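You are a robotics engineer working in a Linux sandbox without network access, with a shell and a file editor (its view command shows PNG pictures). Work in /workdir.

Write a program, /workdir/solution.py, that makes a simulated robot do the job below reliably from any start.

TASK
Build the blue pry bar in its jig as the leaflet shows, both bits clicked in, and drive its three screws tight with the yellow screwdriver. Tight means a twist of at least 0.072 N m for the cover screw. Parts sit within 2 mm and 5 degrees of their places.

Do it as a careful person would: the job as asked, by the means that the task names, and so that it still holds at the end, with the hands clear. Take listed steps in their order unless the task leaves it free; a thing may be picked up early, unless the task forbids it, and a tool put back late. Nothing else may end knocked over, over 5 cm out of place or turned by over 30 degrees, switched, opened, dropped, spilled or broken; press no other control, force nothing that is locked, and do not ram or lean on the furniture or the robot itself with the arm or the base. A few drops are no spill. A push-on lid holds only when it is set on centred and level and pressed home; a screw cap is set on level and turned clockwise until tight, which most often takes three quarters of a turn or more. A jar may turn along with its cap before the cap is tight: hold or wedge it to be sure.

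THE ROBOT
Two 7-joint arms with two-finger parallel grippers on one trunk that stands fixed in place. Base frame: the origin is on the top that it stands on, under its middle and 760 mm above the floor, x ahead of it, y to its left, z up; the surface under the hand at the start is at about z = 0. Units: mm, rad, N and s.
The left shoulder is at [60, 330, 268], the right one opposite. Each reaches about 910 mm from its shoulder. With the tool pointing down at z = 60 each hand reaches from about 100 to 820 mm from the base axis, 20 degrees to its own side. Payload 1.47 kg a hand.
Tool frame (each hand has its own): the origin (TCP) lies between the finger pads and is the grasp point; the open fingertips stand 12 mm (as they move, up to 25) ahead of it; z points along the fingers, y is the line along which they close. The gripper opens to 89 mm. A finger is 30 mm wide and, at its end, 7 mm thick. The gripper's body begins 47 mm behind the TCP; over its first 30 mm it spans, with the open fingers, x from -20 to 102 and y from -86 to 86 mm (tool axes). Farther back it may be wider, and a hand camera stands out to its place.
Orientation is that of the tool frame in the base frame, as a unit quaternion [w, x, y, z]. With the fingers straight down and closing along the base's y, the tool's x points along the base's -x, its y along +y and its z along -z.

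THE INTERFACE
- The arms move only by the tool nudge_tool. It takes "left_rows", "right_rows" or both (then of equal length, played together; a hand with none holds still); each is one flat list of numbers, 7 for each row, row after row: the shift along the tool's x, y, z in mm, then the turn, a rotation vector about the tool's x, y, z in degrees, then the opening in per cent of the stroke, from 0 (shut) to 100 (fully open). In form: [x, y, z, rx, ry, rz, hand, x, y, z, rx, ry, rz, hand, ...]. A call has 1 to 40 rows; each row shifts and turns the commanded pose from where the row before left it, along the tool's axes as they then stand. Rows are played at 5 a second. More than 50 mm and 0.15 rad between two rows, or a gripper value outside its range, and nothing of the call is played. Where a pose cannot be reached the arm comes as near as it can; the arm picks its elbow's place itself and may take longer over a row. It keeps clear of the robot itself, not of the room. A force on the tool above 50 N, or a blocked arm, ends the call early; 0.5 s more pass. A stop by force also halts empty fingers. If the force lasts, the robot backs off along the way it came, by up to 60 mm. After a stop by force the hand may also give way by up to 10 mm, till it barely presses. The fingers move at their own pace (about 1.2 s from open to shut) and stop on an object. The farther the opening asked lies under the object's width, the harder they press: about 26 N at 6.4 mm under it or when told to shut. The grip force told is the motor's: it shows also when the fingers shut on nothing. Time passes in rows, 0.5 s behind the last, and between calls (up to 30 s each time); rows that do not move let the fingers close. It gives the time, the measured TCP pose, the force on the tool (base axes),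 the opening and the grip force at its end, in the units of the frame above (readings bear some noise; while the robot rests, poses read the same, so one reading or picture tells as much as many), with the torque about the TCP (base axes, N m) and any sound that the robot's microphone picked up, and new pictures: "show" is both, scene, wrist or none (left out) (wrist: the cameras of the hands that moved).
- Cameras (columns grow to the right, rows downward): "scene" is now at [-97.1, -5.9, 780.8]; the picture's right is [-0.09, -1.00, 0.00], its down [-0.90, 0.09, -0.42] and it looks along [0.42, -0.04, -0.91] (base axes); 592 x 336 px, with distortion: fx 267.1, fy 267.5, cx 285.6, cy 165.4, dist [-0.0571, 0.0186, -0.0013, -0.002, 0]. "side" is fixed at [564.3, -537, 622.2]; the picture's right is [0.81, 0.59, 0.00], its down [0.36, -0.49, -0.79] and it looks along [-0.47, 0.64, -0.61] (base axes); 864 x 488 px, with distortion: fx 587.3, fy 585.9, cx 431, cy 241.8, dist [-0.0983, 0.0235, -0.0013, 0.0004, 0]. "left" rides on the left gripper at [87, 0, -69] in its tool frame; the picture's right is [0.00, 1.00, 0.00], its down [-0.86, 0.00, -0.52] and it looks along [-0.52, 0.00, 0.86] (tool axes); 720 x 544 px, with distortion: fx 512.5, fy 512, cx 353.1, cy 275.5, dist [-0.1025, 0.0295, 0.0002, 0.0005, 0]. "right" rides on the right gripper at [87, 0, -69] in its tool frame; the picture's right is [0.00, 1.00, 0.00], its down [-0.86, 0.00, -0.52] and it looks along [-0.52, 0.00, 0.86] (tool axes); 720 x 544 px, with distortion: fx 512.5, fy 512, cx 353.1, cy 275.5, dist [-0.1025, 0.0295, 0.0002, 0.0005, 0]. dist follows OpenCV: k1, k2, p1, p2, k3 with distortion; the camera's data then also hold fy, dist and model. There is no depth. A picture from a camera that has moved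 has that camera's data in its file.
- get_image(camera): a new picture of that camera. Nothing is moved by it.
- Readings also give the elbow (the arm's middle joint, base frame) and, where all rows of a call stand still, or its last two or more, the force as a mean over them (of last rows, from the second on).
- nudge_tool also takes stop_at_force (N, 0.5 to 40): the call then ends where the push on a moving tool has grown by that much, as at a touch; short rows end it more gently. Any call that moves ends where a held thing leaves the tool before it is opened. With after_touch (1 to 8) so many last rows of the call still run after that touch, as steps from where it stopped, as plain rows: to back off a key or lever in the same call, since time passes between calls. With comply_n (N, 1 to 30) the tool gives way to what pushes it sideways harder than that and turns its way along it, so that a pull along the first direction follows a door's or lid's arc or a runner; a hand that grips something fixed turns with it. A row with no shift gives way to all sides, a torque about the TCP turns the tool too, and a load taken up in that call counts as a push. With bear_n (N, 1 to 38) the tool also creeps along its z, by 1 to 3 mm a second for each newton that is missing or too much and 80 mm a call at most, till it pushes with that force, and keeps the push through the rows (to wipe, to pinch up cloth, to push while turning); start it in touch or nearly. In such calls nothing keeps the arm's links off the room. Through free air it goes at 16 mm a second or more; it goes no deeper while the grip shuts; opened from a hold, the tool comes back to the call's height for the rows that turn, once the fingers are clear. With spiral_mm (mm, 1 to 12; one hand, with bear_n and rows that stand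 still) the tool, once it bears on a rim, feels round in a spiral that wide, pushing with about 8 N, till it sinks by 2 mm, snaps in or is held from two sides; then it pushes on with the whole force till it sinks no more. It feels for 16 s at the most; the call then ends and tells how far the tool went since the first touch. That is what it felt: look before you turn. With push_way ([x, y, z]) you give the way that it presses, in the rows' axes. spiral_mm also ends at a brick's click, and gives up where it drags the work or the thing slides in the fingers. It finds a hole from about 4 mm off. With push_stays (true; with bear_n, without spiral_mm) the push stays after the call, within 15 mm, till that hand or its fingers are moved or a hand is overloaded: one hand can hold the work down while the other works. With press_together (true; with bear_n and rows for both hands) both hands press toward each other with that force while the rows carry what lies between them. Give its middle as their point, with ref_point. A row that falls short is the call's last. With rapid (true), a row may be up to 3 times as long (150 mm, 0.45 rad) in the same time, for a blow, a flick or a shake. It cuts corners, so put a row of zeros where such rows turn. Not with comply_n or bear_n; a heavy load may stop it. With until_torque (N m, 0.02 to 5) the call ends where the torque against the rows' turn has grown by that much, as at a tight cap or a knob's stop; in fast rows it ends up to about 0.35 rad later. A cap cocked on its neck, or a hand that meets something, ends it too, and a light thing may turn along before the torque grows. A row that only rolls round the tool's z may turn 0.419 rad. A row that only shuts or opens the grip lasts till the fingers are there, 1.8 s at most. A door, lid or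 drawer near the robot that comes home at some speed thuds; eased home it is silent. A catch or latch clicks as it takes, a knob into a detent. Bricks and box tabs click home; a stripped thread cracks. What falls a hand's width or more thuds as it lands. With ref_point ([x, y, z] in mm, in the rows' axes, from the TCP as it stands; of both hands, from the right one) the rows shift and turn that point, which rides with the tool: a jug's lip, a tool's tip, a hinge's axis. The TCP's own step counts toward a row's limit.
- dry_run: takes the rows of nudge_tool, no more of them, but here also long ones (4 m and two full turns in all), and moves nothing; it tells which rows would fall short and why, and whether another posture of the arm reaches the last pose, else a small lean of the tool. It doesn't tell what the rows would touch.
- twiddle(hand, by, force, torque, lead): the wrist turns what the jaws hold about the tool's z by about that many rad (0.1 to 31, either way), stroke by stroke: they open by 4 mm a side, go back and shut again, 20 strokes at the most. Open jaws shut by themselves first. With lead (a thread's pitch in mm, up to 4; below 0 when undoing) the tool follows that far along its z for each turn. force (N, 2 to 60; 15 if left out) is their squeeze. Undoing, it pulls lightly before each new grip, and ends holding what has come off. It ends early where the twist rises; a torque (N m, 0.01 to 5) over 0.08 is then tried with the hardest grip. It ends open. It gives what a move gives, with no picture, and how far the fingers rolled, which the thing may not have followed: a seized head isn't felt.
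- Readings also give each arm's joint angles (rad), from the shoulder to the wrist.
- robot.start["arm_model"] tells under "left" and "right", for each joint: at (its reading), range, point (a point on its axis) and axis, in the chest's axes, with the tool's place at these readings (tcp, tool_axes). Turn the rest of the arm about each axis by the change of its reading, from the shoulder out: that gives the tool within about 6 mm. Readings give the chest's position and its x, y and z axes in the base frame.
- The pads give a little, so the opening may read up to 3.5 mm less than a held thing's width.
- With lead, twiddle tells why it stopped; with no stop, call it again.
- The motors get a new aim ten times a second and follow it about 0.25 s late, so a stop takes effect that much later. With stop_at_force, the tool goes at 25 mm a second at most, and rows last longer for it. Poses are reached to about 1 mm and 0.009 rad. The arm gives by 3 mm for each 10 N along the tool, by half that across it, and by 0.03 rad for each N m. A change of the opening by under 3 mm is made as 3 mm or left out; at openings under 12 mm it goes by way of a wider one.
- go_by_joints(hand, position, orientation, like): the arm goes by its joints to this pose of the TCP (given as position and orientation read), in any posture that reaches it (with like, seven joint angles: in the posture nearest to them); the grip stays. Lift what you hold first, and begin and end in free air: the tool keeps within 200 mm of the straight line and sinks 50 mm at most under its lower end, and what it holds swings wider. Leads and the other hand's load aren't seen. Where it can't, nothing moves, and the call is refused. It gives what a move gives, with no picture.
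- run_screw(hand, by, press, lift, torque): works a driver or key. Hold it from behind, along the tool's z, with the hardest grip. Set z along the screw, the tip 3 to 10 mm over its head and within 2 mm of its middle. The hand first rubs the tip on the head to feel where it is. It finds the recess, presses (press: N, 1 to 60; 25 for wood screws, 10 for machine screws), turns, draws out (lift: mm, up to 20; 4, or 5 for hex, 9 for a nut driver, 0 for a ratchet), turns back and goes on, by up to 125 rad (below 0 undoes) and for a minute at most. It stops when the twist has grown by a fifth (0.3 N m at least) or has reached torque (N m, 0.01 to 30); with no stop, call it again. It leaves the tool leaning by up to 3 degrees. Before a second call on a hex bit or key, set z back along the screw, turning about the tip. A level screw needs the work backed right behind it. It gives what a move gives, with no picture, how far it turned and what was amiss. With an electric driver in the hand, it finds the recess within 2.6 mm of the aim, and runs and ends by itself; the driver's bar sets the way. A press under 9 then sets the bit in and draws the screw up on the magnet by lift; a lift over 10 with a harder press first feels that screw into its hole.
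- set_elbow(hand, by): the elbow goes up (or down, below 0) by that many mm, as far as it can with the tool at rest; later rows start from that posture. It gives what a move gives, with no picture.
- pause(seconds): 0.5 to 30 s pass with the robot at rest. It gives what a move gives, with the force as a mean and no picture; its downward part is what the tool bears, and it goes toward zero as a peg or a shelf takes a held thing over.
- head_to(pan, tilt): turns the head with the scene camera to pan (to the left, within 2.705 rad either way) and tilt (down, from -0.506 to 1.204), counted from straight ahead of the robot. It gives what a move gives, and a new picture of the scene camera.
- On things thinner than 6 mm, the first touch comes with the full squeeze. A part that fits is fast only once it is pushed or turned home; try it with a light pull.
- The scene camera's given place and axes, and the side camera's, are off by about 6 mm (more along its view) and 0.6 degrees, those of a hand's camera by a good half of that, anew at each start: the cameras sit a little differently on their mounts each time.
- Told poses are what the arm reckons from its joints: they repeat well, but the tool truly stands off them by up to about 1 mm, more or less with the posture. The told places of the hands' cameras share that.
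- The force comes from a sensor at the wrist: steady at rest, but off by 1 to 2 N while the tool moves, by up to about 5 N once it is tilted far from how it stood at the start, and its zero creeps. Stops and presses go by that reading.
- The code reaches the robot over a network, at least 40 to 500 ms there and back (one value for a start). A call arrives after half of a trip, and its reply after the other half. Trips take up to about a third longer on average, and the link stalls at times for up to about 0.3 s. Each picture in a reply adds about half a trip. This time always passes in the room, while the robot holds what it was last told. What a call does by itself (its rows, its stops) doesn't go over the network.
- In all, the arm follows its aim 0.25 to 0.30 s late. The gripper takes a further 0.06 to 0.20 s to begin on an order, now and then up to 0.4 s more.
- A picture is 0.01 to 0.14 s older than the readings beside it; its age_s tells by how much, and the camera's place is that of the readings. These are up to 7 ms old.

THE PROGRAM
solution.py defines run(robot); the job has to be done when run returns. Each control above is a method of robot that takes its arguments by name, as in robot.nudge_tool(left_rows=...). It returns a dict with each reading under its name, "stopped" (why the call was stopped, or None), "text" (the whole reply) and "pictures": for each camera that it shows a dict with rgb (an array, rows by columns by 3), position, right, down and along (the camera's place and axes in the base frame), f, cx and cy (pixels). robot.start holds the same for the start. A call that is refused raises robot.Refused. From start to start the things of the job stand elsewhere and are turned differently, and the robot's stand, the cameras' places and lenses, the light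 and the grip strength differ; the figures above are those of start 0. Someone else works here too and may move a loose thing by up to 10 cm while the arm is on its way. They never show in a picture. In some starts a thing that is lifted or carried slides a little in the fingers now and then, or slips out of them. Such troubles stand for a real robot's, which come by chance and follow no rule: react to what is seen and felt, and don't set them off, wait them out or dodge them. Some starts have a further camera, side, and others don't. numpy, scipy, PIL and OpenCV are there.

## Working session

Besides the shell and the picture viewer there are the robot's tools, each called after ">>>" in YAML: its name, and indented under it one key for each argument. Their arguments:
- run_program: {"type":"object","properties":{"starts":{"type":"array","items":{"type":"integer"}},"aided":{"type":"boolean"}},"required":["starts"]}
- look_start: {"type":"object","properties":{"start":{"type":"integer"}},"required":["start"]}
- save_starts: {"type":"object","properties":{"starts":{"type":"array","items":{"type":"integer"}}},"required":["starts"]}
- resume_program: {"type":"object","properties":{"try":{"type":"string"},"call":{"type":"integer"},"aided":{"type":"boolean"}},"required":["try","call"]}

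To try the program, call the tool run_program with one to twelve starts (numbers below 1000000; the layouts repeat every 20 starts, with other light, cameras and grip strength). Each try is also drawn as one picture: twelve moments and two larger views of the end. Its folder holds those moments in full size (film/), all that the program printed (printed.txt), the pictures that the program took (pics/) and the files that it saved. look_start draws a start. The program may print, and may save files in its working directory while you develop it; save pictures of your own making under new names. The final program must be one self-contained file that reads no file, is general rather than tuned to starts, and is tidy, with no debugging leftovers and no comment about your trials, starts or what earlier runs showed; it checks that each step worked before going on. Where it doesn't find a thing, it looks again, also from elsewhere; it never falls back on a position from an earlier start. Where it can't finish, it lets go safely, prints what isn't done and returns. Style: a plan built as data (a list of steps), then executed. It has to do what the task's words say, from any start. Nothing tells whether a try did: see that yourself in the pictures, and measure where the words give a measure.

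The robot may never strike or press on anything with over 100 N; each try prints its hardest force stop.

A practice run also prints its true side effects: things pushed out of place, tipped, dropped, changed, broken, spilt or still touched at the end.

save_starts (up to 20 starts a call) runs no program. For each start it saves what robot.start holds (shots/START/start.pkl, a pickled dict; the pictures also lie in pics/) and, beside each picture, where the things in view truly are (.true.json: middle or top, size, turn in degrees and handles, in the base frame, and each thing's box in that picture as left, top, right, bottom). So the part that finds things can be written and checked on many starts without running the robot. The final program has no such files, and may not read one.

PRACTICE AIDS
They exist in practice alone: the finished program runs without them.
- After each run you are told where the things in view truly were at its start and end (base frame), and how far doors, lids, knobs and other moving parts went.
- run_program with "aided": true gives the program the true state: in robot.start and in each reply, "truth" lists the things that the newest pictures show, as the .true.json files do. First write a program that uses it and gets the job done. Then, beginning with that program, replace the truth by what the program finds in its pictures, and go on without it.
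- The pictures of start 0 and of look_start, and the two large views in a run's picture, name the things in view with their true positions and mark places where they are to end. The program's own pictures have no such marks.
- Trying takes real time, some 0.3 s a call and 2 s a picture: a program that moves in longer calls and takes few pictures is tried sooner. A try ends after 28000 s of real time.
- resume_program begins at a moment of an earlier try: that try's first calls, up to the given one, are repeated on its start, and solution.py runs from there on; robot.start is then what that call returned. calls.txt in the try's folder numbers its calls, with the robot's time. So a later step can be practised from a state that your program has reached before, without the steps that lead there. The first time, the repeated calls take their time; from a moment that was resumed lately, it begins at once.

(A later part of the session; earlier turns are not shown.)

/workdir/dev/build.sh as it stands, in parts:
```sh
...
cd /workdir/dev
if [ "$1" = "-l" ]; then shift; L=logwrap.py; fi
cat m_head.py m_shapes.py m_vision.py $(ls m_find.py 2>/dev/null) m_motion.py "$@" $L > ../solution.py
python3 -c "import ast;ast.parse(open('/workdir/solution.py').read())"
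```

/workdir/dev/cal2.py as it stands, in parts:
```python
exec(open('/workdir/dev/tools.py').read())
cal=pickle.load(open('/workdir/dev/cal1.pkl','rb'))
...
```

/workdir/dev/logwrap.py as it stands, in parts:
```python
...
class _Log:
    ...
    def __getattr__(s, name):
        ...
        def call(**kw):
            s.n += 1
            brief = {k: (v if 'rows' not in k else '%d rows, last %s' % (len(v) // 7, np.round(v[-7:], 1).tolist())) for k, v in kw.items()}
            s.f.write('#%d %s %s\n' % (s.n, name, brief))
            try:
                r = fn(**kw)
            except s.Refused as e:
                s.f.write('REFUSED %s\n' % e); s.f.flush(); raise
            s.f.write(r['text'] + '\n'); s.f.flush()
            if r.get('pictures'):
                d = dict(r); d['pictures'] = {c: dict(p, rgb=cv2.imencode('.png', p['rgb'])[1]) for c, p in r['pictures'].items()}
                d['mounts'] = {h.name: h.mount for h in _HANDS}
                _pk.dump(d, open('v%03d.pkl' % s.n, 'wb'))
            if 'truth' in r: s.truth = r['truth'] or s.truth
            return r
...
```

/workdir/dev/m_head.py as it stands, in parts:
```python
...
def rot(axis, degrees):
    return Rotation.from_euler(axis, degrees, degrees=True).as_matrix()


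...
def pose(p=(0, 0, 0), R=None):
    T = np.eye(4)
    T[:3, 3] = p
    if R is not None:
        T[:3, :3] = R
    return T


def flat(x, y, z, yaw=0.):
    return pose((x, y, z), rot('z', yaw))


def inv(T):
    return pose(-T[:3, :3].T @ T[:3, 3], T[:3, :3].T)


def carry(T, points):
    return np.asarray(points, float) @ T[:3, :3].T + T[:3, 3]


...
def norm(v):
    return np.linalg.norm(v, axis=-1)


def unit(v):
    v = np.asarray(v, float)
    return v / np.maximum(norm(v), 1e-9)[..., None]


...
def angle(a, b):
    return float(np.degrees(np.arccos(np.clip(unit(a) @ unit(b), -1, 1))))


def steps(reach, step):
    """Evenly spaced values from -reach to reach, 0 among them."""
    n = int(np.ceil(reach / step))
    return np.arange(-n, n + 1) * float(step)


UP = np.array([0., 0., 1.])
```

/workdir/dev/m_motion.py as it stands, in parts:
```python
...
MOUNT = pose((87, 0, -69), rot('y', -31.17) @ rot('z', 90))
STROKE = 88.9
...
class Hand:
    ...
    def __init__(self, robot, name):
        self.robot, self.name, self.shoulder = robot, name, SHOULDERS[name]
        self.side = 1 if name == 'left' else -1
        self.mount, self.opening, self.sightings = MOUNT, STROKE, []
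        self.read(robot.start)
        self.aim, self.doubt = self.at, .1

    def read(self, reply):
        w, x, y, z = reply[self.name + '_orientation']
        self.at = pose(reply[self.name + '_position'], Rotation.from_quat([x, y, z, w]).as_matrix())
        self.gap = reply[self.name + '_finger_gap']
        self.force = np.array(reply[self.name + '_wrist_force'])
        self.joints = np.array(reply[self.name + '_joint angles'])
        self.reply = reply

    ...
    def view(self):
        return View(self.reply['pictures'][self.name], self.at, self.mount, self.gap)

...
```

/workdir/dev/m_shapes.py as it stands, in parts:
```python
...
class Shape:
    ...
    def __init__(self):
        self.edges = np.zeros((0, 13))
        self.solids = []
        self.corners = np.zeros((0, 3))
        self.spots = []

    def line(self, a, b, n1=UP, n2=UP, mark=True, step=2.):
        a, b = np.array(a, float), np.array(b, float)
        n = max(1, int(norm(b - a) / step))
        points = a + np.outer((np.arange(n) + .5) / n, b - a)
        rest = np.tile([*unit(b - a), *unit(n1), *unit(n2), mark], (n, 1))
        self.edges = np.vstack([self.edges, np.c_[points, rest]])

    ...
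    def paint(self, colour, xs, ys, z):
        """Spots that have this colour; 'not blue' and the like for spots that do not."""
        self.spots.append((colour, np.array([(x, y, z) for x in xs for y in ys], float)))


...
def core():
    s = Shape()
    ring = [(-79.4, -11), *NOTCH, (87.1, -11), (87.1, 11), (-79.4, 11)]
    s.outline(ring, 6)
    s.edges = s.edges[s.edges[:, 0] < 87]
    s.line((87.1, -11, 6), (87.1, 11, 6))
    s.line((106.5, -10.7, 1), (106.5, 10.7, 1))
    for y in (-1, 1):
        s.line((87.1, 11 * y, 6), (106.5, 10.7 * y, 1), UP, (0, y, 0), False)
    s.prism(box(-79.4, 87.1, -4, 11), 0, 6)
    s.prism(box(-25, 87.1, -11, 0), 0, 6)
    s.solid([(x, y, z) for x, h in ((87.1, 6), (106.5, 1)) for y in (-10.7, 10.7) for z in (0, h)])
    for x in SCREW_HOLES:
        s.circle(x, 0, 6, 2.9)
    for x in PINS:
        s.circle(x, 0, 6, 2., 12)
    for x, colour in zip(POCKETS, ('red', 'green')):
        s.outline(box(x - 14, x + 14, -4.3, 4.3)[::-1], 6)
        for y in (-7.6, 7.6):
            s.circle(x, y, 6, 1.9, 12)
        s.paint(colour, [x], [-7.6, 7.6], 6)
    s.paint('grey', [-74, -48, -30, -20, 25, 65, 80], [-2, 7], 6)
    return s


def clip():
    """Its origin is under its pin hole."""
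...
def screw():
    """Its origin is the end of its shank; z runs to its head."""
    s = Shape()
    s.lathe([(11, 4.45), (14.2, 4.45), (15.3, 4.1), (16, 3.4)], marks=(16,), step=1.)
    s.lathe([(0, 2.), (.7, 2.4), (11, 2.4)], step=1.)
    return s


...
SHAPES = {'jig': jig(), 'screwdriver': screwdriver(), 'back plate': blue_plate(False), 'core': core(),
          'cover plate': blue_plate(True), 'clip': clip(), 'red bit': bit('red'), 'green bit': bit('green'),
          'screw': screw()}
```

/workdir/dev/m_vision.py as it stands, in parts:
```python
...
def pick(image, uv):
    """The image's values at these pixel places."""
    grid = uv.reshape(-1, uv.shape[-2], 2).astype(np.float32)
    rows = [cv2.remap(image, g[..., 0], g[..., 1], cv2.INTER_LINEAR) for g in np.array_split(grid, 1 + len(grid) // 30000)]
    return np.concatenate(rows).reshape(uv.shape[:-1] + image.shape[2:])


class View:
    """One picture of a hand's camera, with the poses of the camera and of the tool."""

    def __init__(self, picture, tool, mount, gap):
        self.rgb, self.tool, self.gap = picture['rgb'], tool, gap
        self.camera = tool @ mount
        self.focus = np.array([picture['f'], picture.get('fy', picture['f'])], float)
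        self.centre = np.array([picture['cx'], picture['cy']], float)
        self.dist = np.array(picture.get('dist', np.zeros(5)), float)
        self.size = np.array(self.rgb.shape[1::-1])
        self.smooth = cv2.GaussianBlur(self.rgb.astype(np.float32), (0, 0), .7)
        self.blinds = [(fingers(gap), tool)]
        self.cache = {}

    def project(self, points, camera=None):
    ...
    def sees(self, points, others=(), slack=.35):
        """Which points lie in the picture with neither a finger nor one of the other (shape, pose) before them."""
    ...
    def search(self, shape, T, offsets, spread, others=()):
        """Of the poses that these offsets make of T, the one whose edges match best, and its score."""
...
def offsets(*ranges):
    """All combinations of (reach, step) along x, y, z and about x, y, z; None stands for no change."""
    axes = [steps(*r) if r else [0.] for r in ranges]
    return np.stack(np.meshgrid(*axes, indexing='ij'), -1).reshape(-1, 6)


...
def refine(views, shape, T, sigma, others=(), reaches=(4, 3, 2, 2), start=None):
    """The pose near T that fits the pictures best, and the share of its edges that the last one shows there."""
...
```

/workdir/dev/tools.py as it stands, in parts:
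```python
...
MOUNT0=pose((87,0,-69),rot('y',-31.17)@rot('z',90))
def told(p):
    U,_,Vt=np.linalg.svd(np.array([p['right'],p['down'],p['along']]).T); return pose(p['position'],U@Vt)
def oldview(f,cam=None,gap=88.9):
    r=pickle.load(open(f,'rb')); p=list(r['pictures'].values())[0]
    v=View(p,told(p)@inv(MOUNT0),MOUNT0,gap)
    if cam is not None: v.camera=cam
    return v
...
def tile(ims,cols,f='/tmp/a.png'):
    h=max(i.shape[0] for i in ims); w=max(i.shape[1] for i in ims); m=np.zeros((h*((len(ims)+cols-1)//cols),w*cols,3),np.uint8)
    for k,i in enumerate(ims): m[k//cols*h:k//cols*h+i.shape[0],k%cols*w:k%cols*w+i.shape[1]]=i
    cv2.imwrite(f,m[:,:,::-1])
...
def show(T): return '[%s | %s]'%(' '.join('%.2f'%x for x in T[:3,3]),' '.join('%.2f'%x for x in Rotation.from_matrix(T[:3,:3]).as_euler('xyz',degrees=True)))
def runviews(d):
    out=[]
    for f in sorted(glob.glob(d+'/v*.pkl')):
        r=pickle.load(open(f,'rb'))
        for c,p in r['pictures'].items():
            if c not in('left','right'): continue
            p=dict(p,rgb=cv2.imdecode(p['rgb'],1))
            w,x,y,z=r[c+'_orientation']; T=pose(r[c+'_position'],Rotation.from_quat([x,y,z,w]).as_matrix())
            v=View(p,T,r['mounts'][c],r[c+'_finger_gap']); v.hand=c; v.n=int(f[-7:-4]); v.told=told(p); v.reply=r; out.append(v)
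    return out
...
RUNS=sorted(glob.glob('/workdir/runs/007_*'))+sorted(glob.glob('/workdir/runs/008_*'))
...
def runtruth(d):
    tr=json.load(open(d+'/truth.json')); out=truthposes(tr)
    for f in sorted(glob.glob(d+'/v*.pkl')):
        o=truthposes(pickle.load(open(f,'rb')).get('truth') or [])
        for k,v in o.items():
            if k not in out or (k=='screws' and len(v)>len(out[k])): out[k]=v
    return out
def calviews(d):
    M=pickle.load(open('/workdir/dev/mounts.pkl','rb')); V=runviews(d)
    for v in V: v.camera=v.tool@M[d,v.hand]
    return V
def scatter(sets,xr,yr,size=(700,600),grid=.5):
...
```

View /tmp/a.png

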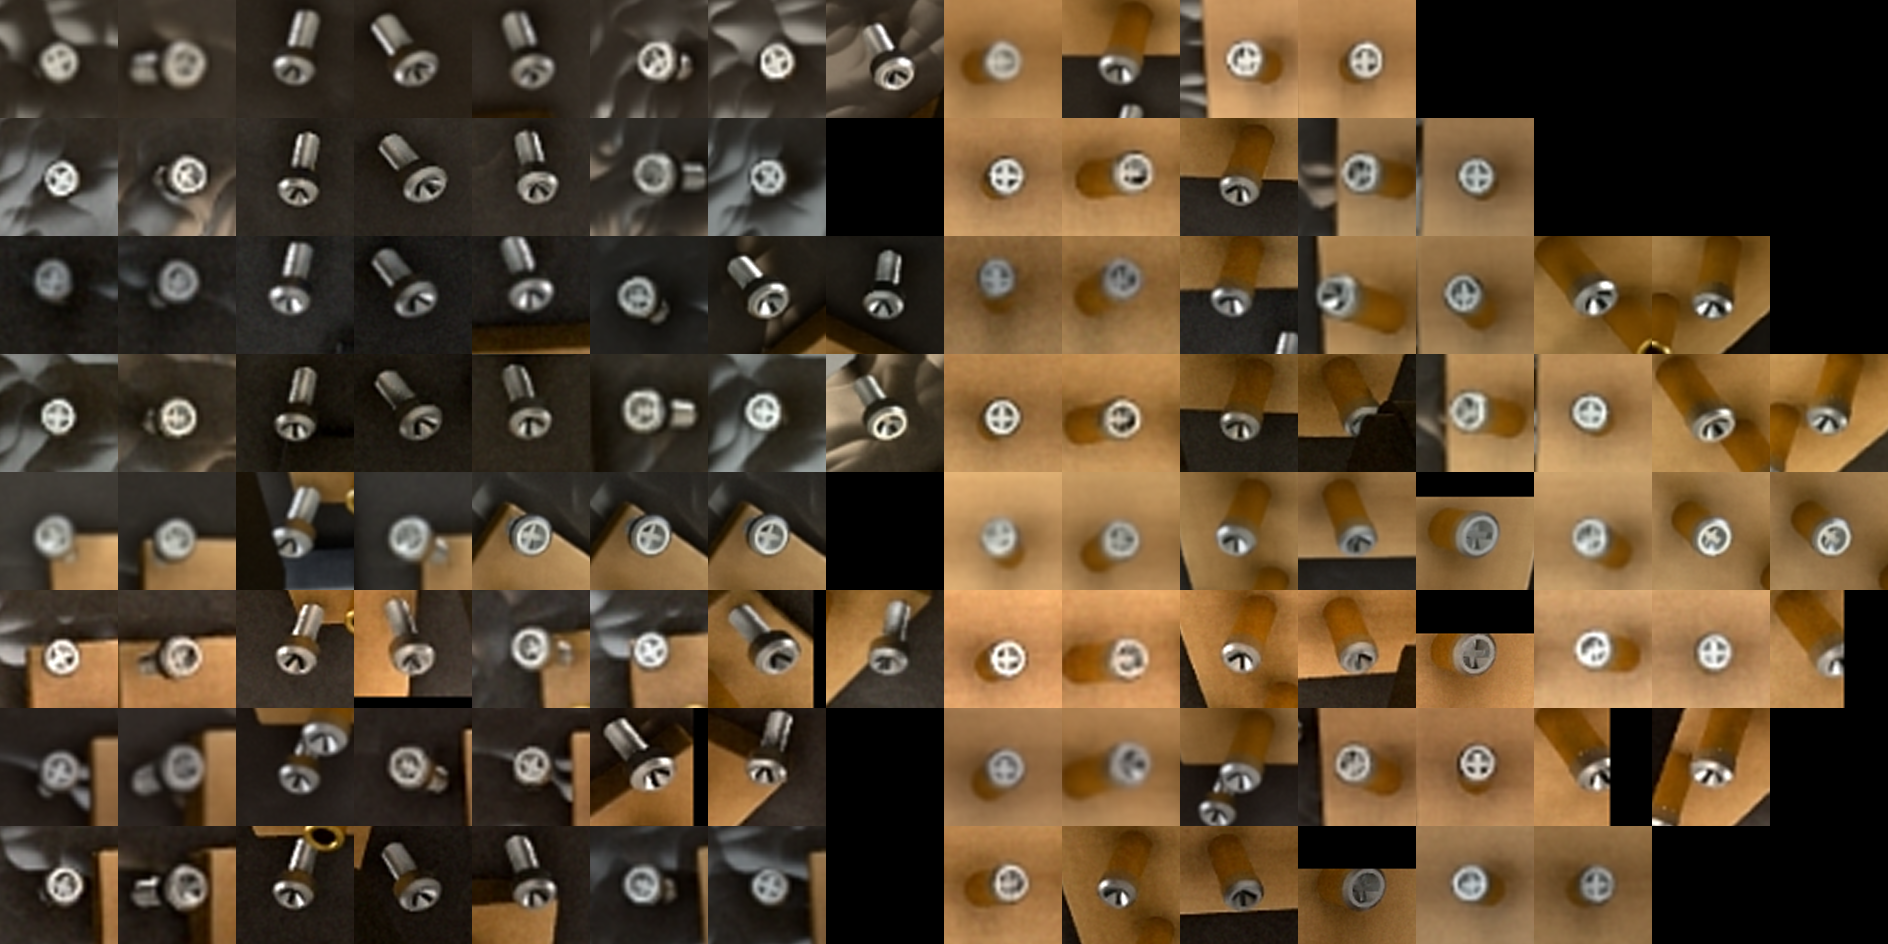

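```bash
cd /workdir/dev; cat > m_find.py <<'E'


# ---------------------------------------------------------------- finding things

def ramp(v, low, high):
    return ((v - low) / (high - low)).clip(0, 1)


def tint_of(views):
    """The camera's colour cast, from pictures that mostly show the bench."""
    logs = np.log(np.vstack([v.smooth[:300:4, ::4].reshape(-1, 3) for v in views]) + 4)
    return np.median(logs - logs.mean(1, keepdims=True), 0) + [-.135, -.035, .115]


def colours(rgb, tint):
    """For each colour's name, how well these pixels show it (0 to 1)."""
    r, g, b = np.moveaxis(np.log(rgb + 4) - tint, -1, 0)
    rosy, warm, lit = r - g, (r + g) / 2 - b, ramp(rgb.max(-1), 30, 55)
    brassy = .36 * np.tanh(warm / .92) - rosy
    return {'blue': lit * ramp(-warm, .15, .35) * ramp(-rosy, .08, .22),
            'red': lit * ramp(rosy - .5 * warm, .1, .25) * ramp(rosy, .1, .25),
            'green': lit * ramp(-rosy, .06, .16) * ramp(warm, -.2, -.05),
            'yellow': lit * ramp(warm, .35, .6) * ramp(brassy, .03, .09) * ramp(rosy, -.1, 0),
            'gold': lit * ramp(warm, .15, .35) * ramp(brassy, -.02, .04) * ramp(rosy, -.1, 0),
            'grey': ramp(rgb.max(-1), 50, 85) * ramp(-abs(warm), -.45, -.25) * ramp(-abs(rosy), -.25, -.15)}


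def agreement(shares, names):
    """One score from the shares of each group of spots that show their colour."""
    weights = np.array([.4 if name.startswith('not') else 1. for name in names])
    return np.exp(np.tensordot(weights / weights.sum(), np.log(.1 + .9 * np.array(shares)), 1))


def colour_score(view, shape, T, others=()):
    shares = []
    for name, spots in shape.spots:
        points = carry(T, spots)
        has = colours(pick(view.smooth, view.project(points)[None])[0], view.tint)[name.split()[-1]]
        shares.append(np.where(view.sees(points, others), 1 - has if name.startswith('not') else has, .5).mean())
    return float(agreement(shares, [name for name, _ in shape.spots]))


def plan_view(view, area, z, grain):
    """The picture as seen from straight above on the level z: places, pixels, and which of them are in view."""
    x0, x1, y0, y1 = area
    places = np.stack(np.broadcast_arrays(np.arange(x0, x1, grain)[:, None], np.arange(y0, y1, grain), z), -1)
    coarse = places[::4, ::4]
    seen = view.sees(coarse.reshape(-1, 3)).reshape(coarse.shape[:2]).repeat(4, 0).repeat(4, 1)
    return places, pick(view.smooth, view.project(places)), seen[:places.shape[0], :places.shape[1]]


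def distinct(ranked, count, gap, twist=25):
    """The first so many of these (score, pose) that are not near a better one."""
    kept = []
    for score, T in ranked:
        if all(norm((T - K)[:2, 3]) > gap or angle(T[:3, 0], K[:3, 0]) > twist for _, K in kept):
            kept.append((score, T))
            if len(kept) == count:
                break
    return kept


def by_colour(view, shape, area, level, count):
    """Level poses at which the shape's colours match the picture best."""
    names, spots = zip(*shape.spots)
    reach = norm(np.vstack(spots)[:, :2]).max()
    grain, anchor = (1. if reach > 40 else .5), spots[0][len(spots[0]) // 2]
    places, rgb, seen = plan_view(view, area, level + anchor[2], grain)
    maps, rim = colours(rgb, view.tint), int(2.2 * reach / grain)
    stride = 3 if names[0] == 'blue' else 2
    seeds = np.argwhere((maps[names[0]] * seen)[::stride, ::stride] > .4) * stride
    maps = {name: np.pad(np.where(seen, maps[name.split()[-1]], .5), rim, constant_values=.5) for name in set(names)}
    yaws = np.arange(0, 360, np.degrees(2.5 * grain / reach))
    scores = np.zeros((len(yaws), len(seeds)))
    for i, yaw in enumerate(yaws):
        shares = []
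        for name, points in shape.spots:
            cells = seeds[:, None] + rim + np.rint(((points - anchor) @ rot('z', yaw).T)[:, :2] / grain).astype(int)
            has = maps[name][cells[..., 0], cells[..., 1]].mean(1)
            shares.append(1 - has if name.startswith('not') else has)
        scores[i] = agreement(shares, names)
    best = zip(*np.unravel_index(np.argsort(-scores, None)[:1500], scores.shape))
    return distinct(((scores[i, j], flat(*places[tuple(seeds[j])], yaws[i]) @ pose(-anchor)) for i, j in best), count, 6)


def settle(view, shape, T, others=(), slack=4., depth=8.):
    """Fits the shape to the picture from a rough pose; gives a score and the pose."""
    centre = shape.corners.mean(0)
    reach = norm(shape.corners - centre).max()
    sight = view.camera[:3, 3] - carry(T, centre)
    pixel = norm(sight) / view.focus[0]
    spread = int(np.clip(round(slack / pixel / 3), 1, 4))
    step = 1.3 * spread * pixel
    swing = np.degrees(step / reach)
    grid = offsets((slack, step), (slack, step), None, None, None, (min(3 * swing, 12), swing))
    stride = step * norm(sight) / reach
    tries = [view.search(shape, pose(unit(sight) * d) @ T, grid, spread, others)
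             for d in (steps(depth, stride) if depth > stride / 2 else [0])]
    start = max(tries, key=lambda t: t[1])[0]
    T, share = refine([view], shape, start, (5, 5, 3, 1.5, 1.5, 5), others, (spread + 2, 3, 2, 2))
    return share * colour_score(view, shape, T, others), T


def find_shape(view, shape, area, levels, others=()):
    """Poses that the shape may have in the picture, as (score, pose), the best first."""
    rough = [T for z in levels for score, T in by_colour(view, shape, area, z, 6) if score > .45]
    return distinct(sorted((settle(view, shape, T, others) for T in rough), key=lambda t: -t[0]), 4, 6)


def find_heads(view, area, z):
    """Bright, grey discs of the size of a screw's head at about the height z, as (score, pose), the best first."""
    grain = .4
    places, rgb, seen = plan_view(view, area, z, grain)
    light = np.log(rgb[..., 2] + 15)

    def ring(image, radius):
        shifts = radius / grain * np.c_[np.cos(np.arange(16) * np.pi / 8), np.sin(np.arange(16) * np.pi / 8)]
        return np.array([cv2.warpAffine(image, np.c_[np.eye(2), s], image.shape[::-1], borderMode=cv2.BORDER_REPLICATE)
                         for s in shifts])
    rim = np.maximum(ring(light, 3.1), ring(light, 3.7))
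    round_ = np.sort(ramp(rim - np.minimum(ring(light, 4.7), ring(light, 5.3)), 0, .5), 0)[:12].mean(0)
    recess = ramp(rim.mean(0) - np.sort(ring(light, 1.9), 0)[:5].mean(0), -.05, .2)
    grey = ring(colours(rgb, view.tint)['grey'].astype(np.float32), 3.2).mean(0)
    score = cv2.GaussianBlur(round_ * recess * grey * seen, (0, 0), 1.)
    peaks = np.argwhere((score == cv2.dilate(score, np.ones((15, 15), np.uint8))) & (score > .15))
    return sorted(((float(score[i, j]), pose(places[i, j] - 15 * UP)) for i, j in peaks), key=lambda t: -t[0])
E
python3 - <<'E'
s=open('m_vision.py').read()
s=s.replace("def __init__(self, picture, tool, mount, gap):\n        self.rgb, self.tool, self.gap = picture['rgb'], tool, gap","def __init__(self, picture, tool, gap, mount, tint):\n        self.rgb, self.tool, self.gap, self.tint = picture['rgb'], tool, gap, tint")
open('m_vision.py','w').write(s)
s=open('m_motion.py').read()
s=s.replace("self.at, self.mount, self.gap)","self.at, self.gap, self.mount, self.tint)").replace("self.mount, self.opening, self.sightings = MOUNT, STROKE, []","self.mount, self.tint, self.opening = MOUNT, np.zeros(3), STROKE")
open('m_motion.py','w').write(s)
s=open('tools.py').read()
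s=s.replace("View(p,told(p)@inv(MOUNT0),MOUNT0,gap)","View(p,told(p)@inv(MOUNT0),gap,MOUNT0,np.zeros(3))").replace("View(p,T,r['mounts'][c],r[c+'_finger_gap'])","View(p,T,r[c+'_finger_gap'],r['mounts'][c],r.get('tints',{}).get(c,np.zeros(3)))")
s=s.replace("    for v in V: v.camera=v.tool@M[d,v.hand]\n","    for v in V: v.camera=v.tool@M[d,v.hand]; v.tint=tint_of([u for u in V if u.hand==v.hand][:2])\n")
s+='''
def overviews(V): return [v for v in V if v.tool[2,3]>300 and angle(v.tool[:3,2],-UP)>20][:4]
'''
open('tools.py','w').write(s)
s=open('logwrap.py').read()
s=s.replace("d['mounts'] = {h.name: h.mount for h in _HANDS}","d['mounts'] = {h.name: h.mount for h in _HANDS}; d['tints'] = {h.name: h.tint for h in _HANDS}")
open('logwrap.py','w').write(s)
s=open('m_shapes.py').read()
s=s.replace("marks=(16,), step=1.)","marks=(14.2,), step=1.)")
s=s.replace("        s.paint(colour, [x], [-7.6, 7.6], 6)\n","        s.paint(colour, [x], [-7.6, 7.6], 6)\n")
open('m_shapes.py','w').write(s)
E
cat > t_find.py <<'E'
exec(open('/workdir/dev/tools.py').read())
AREA=(60,430,-520,380)
LV={'jig':[0],'screwdriver':[15.5],'back plate':[10],'core':[12],'cover plate':[12],'clip':[12],'red bit':[15],'green bit':[15]}
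names=sys.argv[2:] or LV
R={n:[] for n in names}
for d in RUNS[int(sys.argv[1])::2]:
    V=overviews(calviews(d)); tr=runtruth(d)
    for n in names:
        good=[];bad=[]; t0=time.time()
        for v in V:
            if n=='screw':
                F=find_heads(v,AREA,20)
                for sc,T in F:
                    e=[norm((T-S)[:2,3]) for S in tr['screws']]
                    if min(e)<7: good.append((round(sc,2),int(np.argmin(e))))
                    else: bad.append((round(sc,2),*T[:2,3].astype(int).tolist()))
                continue
            for sc,T in find_shape(v,SHAPES[n],AREA,LV[n]):
                e=norm((T-tr[n])[:2,3]); a=angle(T[:3,0],tr[n][:3,0])
                if e<6 and a<15: good.append(round(sc,2))
                else: bad.append((round(sc,2),int(e),int(a)))
        if n=='screw': good=[sorted([g for g,k in good if k==i])[::-1] for i in range(3)]
        else: good=sorted(good)[::-1][:3]
        R[n].append('%s %s bad %s %.1fs'%(d[-2:],good,sorted(bad)[::-1][:2 if n=='screw' else 1],time.time()-t0))
for n in names: print(n); print('\n'.join(R[n]))
E
export OMP_NUM_THREADS=1 OPENBLAS_NUM_THREADS=1; (python3 t_find.py 0 > /tmp/o0 & python3 t_find.py 1 > /tmp/o1; wait); paste /tmp/o0 /tmp/o1
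```

```text
jig	jig
t0 [0.98, 0.95, 0.94] bad [(0.31, 138, 62)] 2.3s	t1 [0.97, 0.96] bad [(0.25, 30, 19)] 2.2s
t2 [0.96] bad [(0.31, 220, 24)] 2.0s	t3 [0.98, 0.97, 0.96] bad [(0.29, 206, 21)] 2.2s
t4 [0.96, 0.8, 0.26] bad [(0.29, 13, 10)] 2.1s	t5 [0.97, 0.95] bad [(0.37, 49, 29)] 1.7s
t6 [] bad [(0.33, 156, 47)] 2.1s	t7 [0.96, 0.96, 0.96] bad [(0.35, 218, 0)] 2.1s
t8 [0.96, 0.96, 0.96] bad [(0.33, 48, 31)] 2.2s	t9 [0.97, 0.96] bad [(0.36, 45, 26)] 2.2s
30 [0.96, 0.82] bad [(0.3, 163, 128)] 2.4s	31 [0.97] bad [(0.3, 171, 158)] 2.3s
32 [0.97] bad [(0.3, 175, 43)] 2.3s	33 [0.96, 0.95, 0.95] bad [(0.28, 84, 53)] 2.5s
34 [0.98, 0.97, 0.94] bad [(0.34, 166, 131)] 2.4s	35 [0.96, 0.96] bad [(0.28, 190, 106)] 2.4s
36 [0.97, 0.97, 0.95] bad [(0.26, 16, 9)] 2.7s	37 [0.97, 0.95] bad [(0.32, 124, 32)] 2.7s
38 [0.93] bad [(0.32, 152, 106)] 2.7s	39 [0.96, 0.95, 0.93] bad [(0.47, 13, 7)] 2.5s
screwdriver	screwdriver
t0 [0.82, 0.79, 0.76] bad [(0.56, 12, 4)] 1.9s	t1 [0.73, 0.47, 0.46] bad [(0.7, 6, 1)] 1.6s
t2 [0.77, 0.7, 0.6] bad [(0.48, 9, 0)] 1.4s	t3 [0.67, 0.67, 0.66] bad [(0.4, 84, 68)] 1.8s
t4 [0.75, 0.58, 0.49] bad [(0.5, 11, 5)] 1.9s	t5 [0.67, 0.58, 0.51] bad [(0.5, 11, 4)] 1.7s
t6 [0.41, 0.39] bad [(0.33, 12, 5)] 1.6s	t7 [0.74, 0.73, 0.67] bad [(0.54, 9, 4)] 1.8s
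t8 [0.62, 0.62, 0.59] bad [(0.5, 11, 3)] 1.9s	t9 [0.7, 0.65, 0.51] bad [(0.54, 6, 2)] 1.6s
30 [0.6] bad [(0.33, 98, 176)] 2.2s	31 [0.61, 0.38] bad [(0.67, 7, 1)] 1.4s
32 [0.71, 0.63] bad [(0.75, 7, 1)] 2.1s	33 [0.66, 0.66, 0.6] bad [(0.46, 6, 5)] 1.8s
34 [0.77, 0.71, 0.64] bad [(0.51, 15, 5)] 2.0s	35 [0.79, 0.7, 0.68] bad [(0.48, 8, 4)] 1.8s
36 [0.74, 0.7, 0.63] bad [(0.55, 7, 1)] 2.1s	37 [0.63, 0.63, 0.57] bad [(0.42, 8, 7)] 2.2s
38 [0.54] bad [(0.55, 6, 2)] 2.3s	39 [0.75, 0.7, 0.62] bad [(0.43, 11, 5)] 2.1s
back plate	back plate
t0 [0.98, 0.98, 0.86] bad [(0.55, 6, 179)] 1.8s	t1 [0.89, 0.88, 0.75] bad [(0.6, 9, 0)] 1.7s
t2 [0.98, 0.96, 0.95] bad [(0.51, 12, 0)] 1.7s	t3 [0.98, 0.94, 0.83] bad [(0.59, 5, 179)] 1.8s
t4 [0.97, 0.97, 0.94] bad [(0.68, 7, 0)] 1.6s	t5 [0.95, 0.94, 0.87] bad [(0.6, 8, 0)] 1.8s
t6 [0.97, 0.8] bad [(0.62, 11, 0)] 1.8s	t7 [0.97, 0.96, 0.92] bad [(0.58, 5, 179)] 1.7s
t8 [0.96, 0.96, 0.95] bad [(0.68, 11, 0)] 1.7s	t9 [0.97, 0.97, 0.96] bad [(0.74, 6, 0)] 1.7s
30 [0.83, 0.8, 0.7] bad [(0.78, 6, 1)] 1.7s	31 [0.58] bad [(0.48, 18, 177)] 1.7s
32 [0.97, 0.93, 0.85] bad [(0.65, 6, 0)] 1.8s	33 [0.97, 0.96, 0.92] bad [(0.58, 13, 0)] 1.8s
34 [0.96, 0.91] bad [(0.58, 11, 0)] 2.8s	35 [0.97, 0.96, 0.92] bad [(0.54, 4, 179)] 2.1s
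36 [0.98, 0.96, 0.9] bad [(0.62, 12, 0)] 2.0s	37 [0.98, 0.97, 0.95] bad [(0.64, 10, 0)] 1.9s
38 [0.98, 0.95, 0.9] bad [(0.55, 9, 0)] 2.0s	39 [0.93, 0.9, 0.9] bad [(0.61, 12, 0)] 2.1s
core	core
t0 [0.95, 0.9, 0.83] bad [(0.27, 140, 145)] 1.8s	t1 [0.86, 0.75] bad [(0.29, 133, 83)] 2.0s
t2 [0.88, 0.88, 0.87] bad [(0.28, 134, 39)] 1.9s	t3 [0.88, 0.81, 0.79] bad [(0.33, 130, 93)] 1.8s
t4 [0.95, 0.95, 0.94] bad [(0.33, 12, 176)] 2.1s	t5 [0.93, 0.79, 0.75] bad [(0.47, 13, 179)] 2.0s
t6 [0.87, 0.86, 0.78] bad [(0.12, 23, 52)] 1.6s	t7 [0.91, 0.88, 0.85] bad [(0.15, 134, 154)] 2.1s
t8 [0.83, 0.82, 0.79] bad [(0.33, 9, 179)] 2.0s	t9 [0.89, 0.87, 0.86] bad [(0.28, 136, 46)] 2.0s
30 [0.9, 0.89, 0.85] bad [(0.24, 133, 136)] 1.9s	31 [0.96, 0.86, 0.86] bad [(0.36, 12, 179)] 1.9s
32 [0.86, 0.85, 0.75] bad [(0.17, 116, 90)] 1.8s	33 [0.87, 0.85, 0.74] bad [(0.32, 145, 96)] 2.0s
34 [0.87, 0.84, 0.8] bad [(0.32, 15, 179)] 3.4s	35 [0.92, 0.87, 0.87] bad [(0.19, 134, 88)] 2.6s
36 [0.94, 0.91, 0.85] bad [(0.25, 127, 72)] 2.4s	37 [0.88, 0.85, 0.79] bad [(0.28, 130, 25)] 2.4s
38 [0.89, 0.79, 0.74] bad [(0.38, 9, 179)] 2.0s	39 [0.91, 0.82, 0.76] bad [(0.2, 144, 115)] 2.3s
cover plate	cover plate
t0 [0.98, 0.98, 0.9] bad [(0.74, 11, 0)] 1.9s	t1 [0.62, 0.5, 0.45] bad [(0.62, 6, 0)] 1.6s
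t2 [0.98, 0.98, 0.97] bad [(0.57, 8, 0)] 1.6s	t3 [0.96, 0.91, 0.9] bad [(0.74, 7, 0)] 1.9s
t4 [0.98, 0.98, 0.98] bad [(0.6, 11, 0)] 1.7s	t5 [0.98, 0.89, 0.83] bad [(0.69, 7, 0)] 1.8s
t6 [0.94, 0.77, 0.76] bad [(0.74, 6, 0)] 1.7s	t7 [0.98, 0.98, 0.96] bad [(0.76, 7, 0)] 1.9s
t8 [0.95, 0.94, 0.94] bad [(0.54, 9, 0)] 1.6s	t9 [0.98, 0.97, 0.96] bad [(0.79, 7, 0)] 1.7s
30 [0.98, 0.97, 0.96] bad [(0.54, 45, 179)] 1.8s	31 [0.27] bad [(0.26, 24, 167)] 1.7s
32 [0.97, 0.92, 0.9] bad [(0.56, 13, 0)] 1.8s	33 [0.98, 0.98, 0.96] bad [(0.75, 8, 0)] 1.5s
34 [0.98, 0.96, 0.92] bad [(0.8, 7, 0)] 2.9s	35 [0.98, 0.98, 0.98] bad [(0.47, 51, 179)] 2.7s
36 [0.98, 0.97, 0.9] bad [(0.65, 6, 0)] 2.3s	37 [0.98, 0.98, 0.97] bad [(0.7, 8, 0)] 2.0s
38 [0.97, 0.95, 0.89] bad [(0.54, 13, 0)] 2.0s	39 [0.92, 0.9, 0.83] bad [(0.66, 9, 0)] 2.4s
clip	clip
t0 [0.97, 0.86] bad [(0.82, 13, 0)] 2.5s	t1 [0.95] bad [(0.6, 15, 178)] 2.5s
t2 [0.88, 0.44, 0.44] bad [(0.59, 12, 178)] 2.3s	t3 [0.89, 0.6] bad [(0.78, 11, 0)] 2.4s
t4 [0.89, 0.88, 0.81] bad [(0.47, 18, 178)] 2.4s	t5 [0.84, 0.65, 0.44] bad [(0.59, 7, 0)] 2.5s
t6 [] bad [(0.28, 346, 85)] 2.1s	t7 [0.95, 0.64] bad [(0.79, 6, 0)] 2.3s
t8 [] bad [(0.32, 333, 94)] 2.6s	t9 [0.9] bad [(0.63, 13, 178)] 3.1s
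30 [0.73, 0.63] bad [(0.38, 11, 177)] 2.6s	31 [0.89, 0.85, 0.84] bad [(0.63, 16, 178)] 2.8s
32 [0.91, 0.86, 0.83] bad [(0.56, 9, 177)] 2.5s	33 [0.92, 0.77, 0.76] bad [(0.67, 7, 0)] 2.5s
34 [0.94, 0.73] bad [(0.65, 12, 178)] 3.3s	35 [0.95, 0.86, 0.78] bad [(0.6, 12, 177)] 3.3s
36 [0.95, 0.81] bad [(0.67, 6, 0)] 2.8s	37 [0.9] bad [(0.63, 13, 178)] 2.8s
38 [0.76] bad [(0.58, 12, 179)] 3.1s	39 [0.94, 0.57] bad [(0.77, 9, 0)] 3.0s
red bit	red bit
t0 [0.85, 0.81, 0.79] bad [(0.56, 216, 12)] 2.2s	t1 [0.8, 0.75, 0.64] bad [(0.43, 218, 36)] 1.9s
t2 [0.82, 0.82, 0.7] bad [(0.56, 216, 24)] 1.8s	t3 [0.81, 0.79, 0.73] bad [(0.59, 222, 2)] 1.8s
t4 [0.84, 0.82, 0.77] bad [(0.68, 298, 20)] 2.1s	t5 [0.77, 0.75, 0.72] bad [(0.55, 209, 5)] 1.9s
t6 [0.83, 0.76, 0.75] bad [(0.42, 212, 177)] 2.0s	t7 [0.82, 0.8, 0.78] bad [(0.58, 219, 179)] 1.9s
t8 [0.81, 0.8, 0.75] bad [(0.59, 216, 9)] 2.2s	t9 [0.8, 0.79, 0.74] bad [(0.56, 231, 10)] 2.2s
30 [0.78, 0.77, 0.76] bad [(0.56, 212, 19)] 2.1s	31 [0.78, 0.77, 0.77] bad [(0.48, 207, 162)] 2.2s
32 [0.81, 0.8, 0.7] bad [(0.59, 210, 10)] 2.0s	33 [0.81, 0.79, 0.77] bad [(0.62, 227, 159)] 2.0s
34 [0.86, 0.83, 0.82] bad [(0.59, 217, 10)] 2.2s	35 [0.82, 0.81, 0.76] bad [(0.55, 208, 13)] 2.2s
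36 [0.84, 0.8, 0.79] bad [(0.59, 217, 27)] 2.2s	37 [0.81, 0.8, 0.74] bad [(0.6, 216, 12)] 2.2s
38 [0.78, 0.77, 0.72] bad [(0.53, 211, 22)] 2.3s	39 [0.77, 0.74, 0.74] bad [(0.47, 236, 24)] 2.3s
green bit	green bit
t0 [0.76, 0.75, 0.73] bad [(0.58, 4, 177)] 2.1s	t1 [0.77, 0.74, 0.73] bad [(0.45, 374, 2)] 1.9s
t2 [0.84, 0.77, 0.73] bad [(0.4, 94, 165)] 1.9s	t3 [0.77, 0.72, 0.16] bad [(0.55, 4, 178)] 1.9s
t4 [0.85, 0.81, 0.77] bad [(0.53, 4, 178)] 1.9s	t5 [0.83, 0.76, 0.74] bad [(0.55, 5, 173)] 1.9s
t6 [0.86, 0.72, 0.68] bad [(0.54, 2, 179)] 1.9s	t7 [0.8, 0.75, 0.72] bad [(0.65, 5, 175)] 1.8s
t8 [0.83, 0.75, 0.74] bad [(0.62, 2, 172)] 2.2s	t9 [0.81, 0.78, 0.77] bad [(0.6, 5, 177)] 2.1s
30 [0.83, 0.78, 0.77] bad [(0.55, 5, 171)] 2.2s	31 [0.82, 0.73, 0.67] bad [(0.56, 1, 176)] 2.1s
32 [0.85, 0.78, 0.77] bad [(0.49, 3, 171)] 2.1s	33 [0.79, 0.73, 0.71] bad [(0.6, 5, 179)] 2.1s
34 [0.77, 0.75, 0.69] bad [(0.53, 4, 179)] 2.3s	35 [0.81, 0.75, 0.71] bad [(0.41, 442, 140)] 2.2s
36 [0.79, 0.77, 0.76] bad [(0.61, 3, 177)] 2.2s	37 [0.81, 0.77, 0.73] bad [(0.62, 6, 179)] 2.1s
38 [0.79, 0.72, 0.7] bad [(0.55, 2, 172)] 2.2s	39 [0.78, 0.7, 0.59] bad [(0.58, 2, 177)] 2.2s
```

```bash
cd /workdir; cat > /tmp/v.py <<'E'
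exec(open('/workdir/dev/tools.py').read())
ims=[]
def cmap(v):
    c=colours(v.smooth,v.tint); return (np.stack([np.maximum(c['red'],np.maximum(c['yellow'],.6*c['gold'])),np.maximum(c['green'],np.maximum(c['yellow'],.3*c['gold'])),c['blue']],-1)*255*.75+c['grey'][...,None]*60).astype(np.uint8)
for i,k in ((6,1),(6,3),(8,3)):
    v=overviews(calviews(RUNS[i]))[k]; print(v.tint)
    ims+=[v.rgb[40:400],cmap(v)[40:400]]
tile(ims,2)
E
python3 /tmp/v.py
```

```text
[-0.06305278 -0.02186004  0.03186869]
[-0.1031164  -0.02600971  0.07579326]
[ 0.05544244  0.01415488 -0.12602926]
```

View /tmp/a.png

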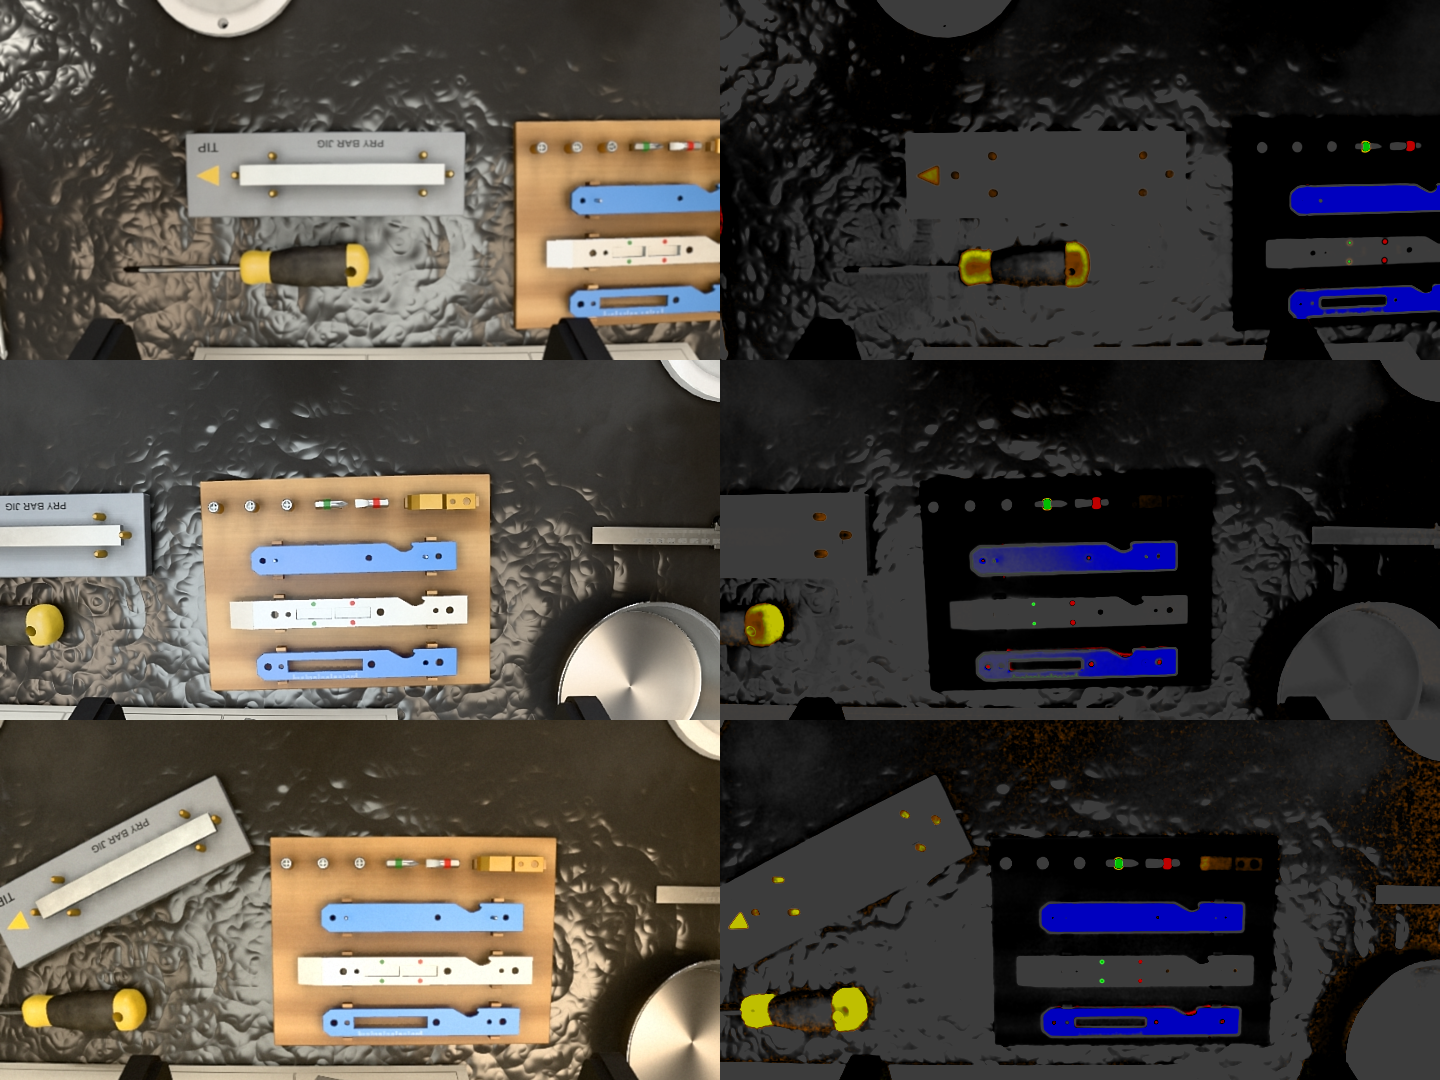

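```bash
cd /workdir/dev; python3 - <<'E'
s=open('m_find.py').read()
old=s[s.index('def tint_of'):s.index("    return {'blue'")]
new='''def hues(rgb, tint):
    """Red over green, yellow over blue, and how much yellower than halfway from wood to brass the pixels are."""
    r, g, b = np.moveaxis(np.log(rgb + 4), -1, 0)
    rosy, warm = r - g - tint[0], (r + g) / 2 - b - tint[1]
    return rosy, warm, .36 * np.tanh(warm / .92) - rosy


def tint_of(views):
    """The camera's colour cast, from pictures of the dark bench with the wooden board on it."""
    rgb = np.vstack([v.smooth[:340:3, ::3].reshape(-1, 3) for v in views])
    tint = np.median(hues(rgb, (.1, .2))[:2], 1) * [1, 1] + [0, 0]
    rosy, warm, brassy = hues(rgb, tint)
    wood = (warm > .4) & (abs(brassy + .05) < .13) & (rgb.max(1) > 100)
    if wood.sum() > 300:
        tint[0] -= np.median(brassy[wood]) + .05
    return tint


def colours(rgb, tint):
    """For each colour's name, how well these pixels show it (0 to 1)."""
    rosy, warm, brassy = hues(rgb, tint)
    lit = ramp(rgb.max(-1), 30, 55)
'''.replace(" * [1, 1] + [0, 0]","")
s=s.replace(old,new)
s=s.replace("ramp(brassy, .03, .09) * ramp(rosy, -.1, 0)","ramp(brassy, -.01, .04) * ramp(rosy, -.1, 0)").replace("ramp(brassy, -.02, .04)","ramp(brassy, -.035, .015)")
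open('m_find.py','w').write(s)
for f in ('m_motion.py','tools.py'):
    s=open(f).read().replace("MOUNT, np.zeros(3)","MOUNT, np.zeros(2)").replace("np.zeros(3))","np.zeros(2))"); open(f,'w').write(s)
E
cat > /tmp/v.py <<'E'
exec(open('/workdir/dev/tools.py').read())
np.set_printoptions(suppress=True,precision=2,linewidth=200)
A=[]
for d in RUNS:
    V=overviews(calviews(d)); tr=runtruth(d)
    for v in V:
        row=[]
        for n,g in (('clip',0),('clip',1),('clip',2),('jig',0),('screwdriver',0),('jig',2),('back plate',0)):
            P=carry(tr[n],SHAPES[n].spots[g][1]); P=P[v.sees(P)]
            row.append(np.median(hues(pick(v.smooth,v.project(P)[None])[0],v.tint),1) if len(P) else [np.nan]*3)
        A.append(row)
A=np.array(A)
for k,n in enumerate(('clip base','spring','wood','arrow','driver','jig grey','blue')): print(n,'rosy',np.nanpercentile(A[:,k,0],[0,10,50,100]),'warm',np.nanpercentile(A[:,k,1],[0,10,50,100]),'brassy',np.nanpercentile(A[:,k,2],[0,10,50,90,100]))
ims=[]
for i in (0,3,6,7,13,16):
    d=RUNS[i]; V=calviews(d); tr=runtruth(d); v=V[5]; T=tr['screwdriver']
    g=np.stack(np.broadcast_arrays(np.arange(-10,215,.25)[None,:],np.arange(-25,25,.25)[:,None],0.),-1)
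    im=pick((255*(v.rgb/255.)**.7).astype(np.uint8),v.project(carry(T,g)))
    for x in range(0,211,10): cv2.line(im,(int((x+10)*4),0),(int((x+10)*4),6+6*(x%50==0)),(255,0,0))
    ims.append(im); print(show(v.tool),show(T))
tile(ims,2)
E
python3 /tmp/v.py
```

```text
clip base rosy [0.07 0.16 0.25 0.32] warm [0.42 0.58 0.96 1.51] brassy [-0.01  0.02  0.03  0.06  0.1 ]
spring rosy [-0.    0.11  0.22  0.28] warm [0.3  0.46 0.91 1.51] brassy [-0.02  0.02  0.05  0.07  0.12]
wood rosy [0.19 0.22 0.28 0.34] warm [0.36 0.47 0.68 1.23] brassy [-0.07 -0.06 -0.05 -0.03  0.  ]
arrow rosy [0.01 0.06 0.14 0.18] warm [0.5  0.7  1.11 2.18] brassy [0.09 0.12 0.17 0.2  0.26]
driver rosy [0.03 0.1  0.13 0.17] warm [0.61 0.69 0.83 1.21] brassy [0.08 0.11 0.13 0.16 0.22]
jig grey rosy [-0.07 -0.06 -0.04 -0.  ] warm [-0.15 -0.13 -0.07  0.09] brassy [-0.    0.01  0.02  0.03  0.04]
blue rosy [-0.68 -0.51 -0.42 -0.21] warm [-0.82 -0.67 -0.58 -0.25] brassy [0.11 0.17 0.23 0.29 0.43]
[297.60 -141.60 159.90 | 179.67 -9.74 -89.89] [333.43 -65.76 15.50 | 0.00 0.00 -97.00]
[290.40 -137.30 159.50 | 179.83 -9.74 -89.90] [315.57 -61.76 15.50 | 0.00 0.00 -83.00]
[277.30 -292.20 160.40 | 179.93 -9.98 -90.07] [305.44 -216.06 15.50 | 0.00 0.00 -88.00]
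[301.70 -144.70 160.40 | 179.92 -9.99 -89.99] [341.95 -70.61 15.50 | 0.00 0.00 -103.00]
[298.30 -187.30 160.20 | 179.92 -9.65 -89.99] [328.78 -111.02 15.50 | 0.00 0.00 -91.00]
[300.70 -134.20 161.00 | 180.00 -10.07 -90.00] [330.00 -58.00 15.50 | 0.00 0.00 -90.00]
```

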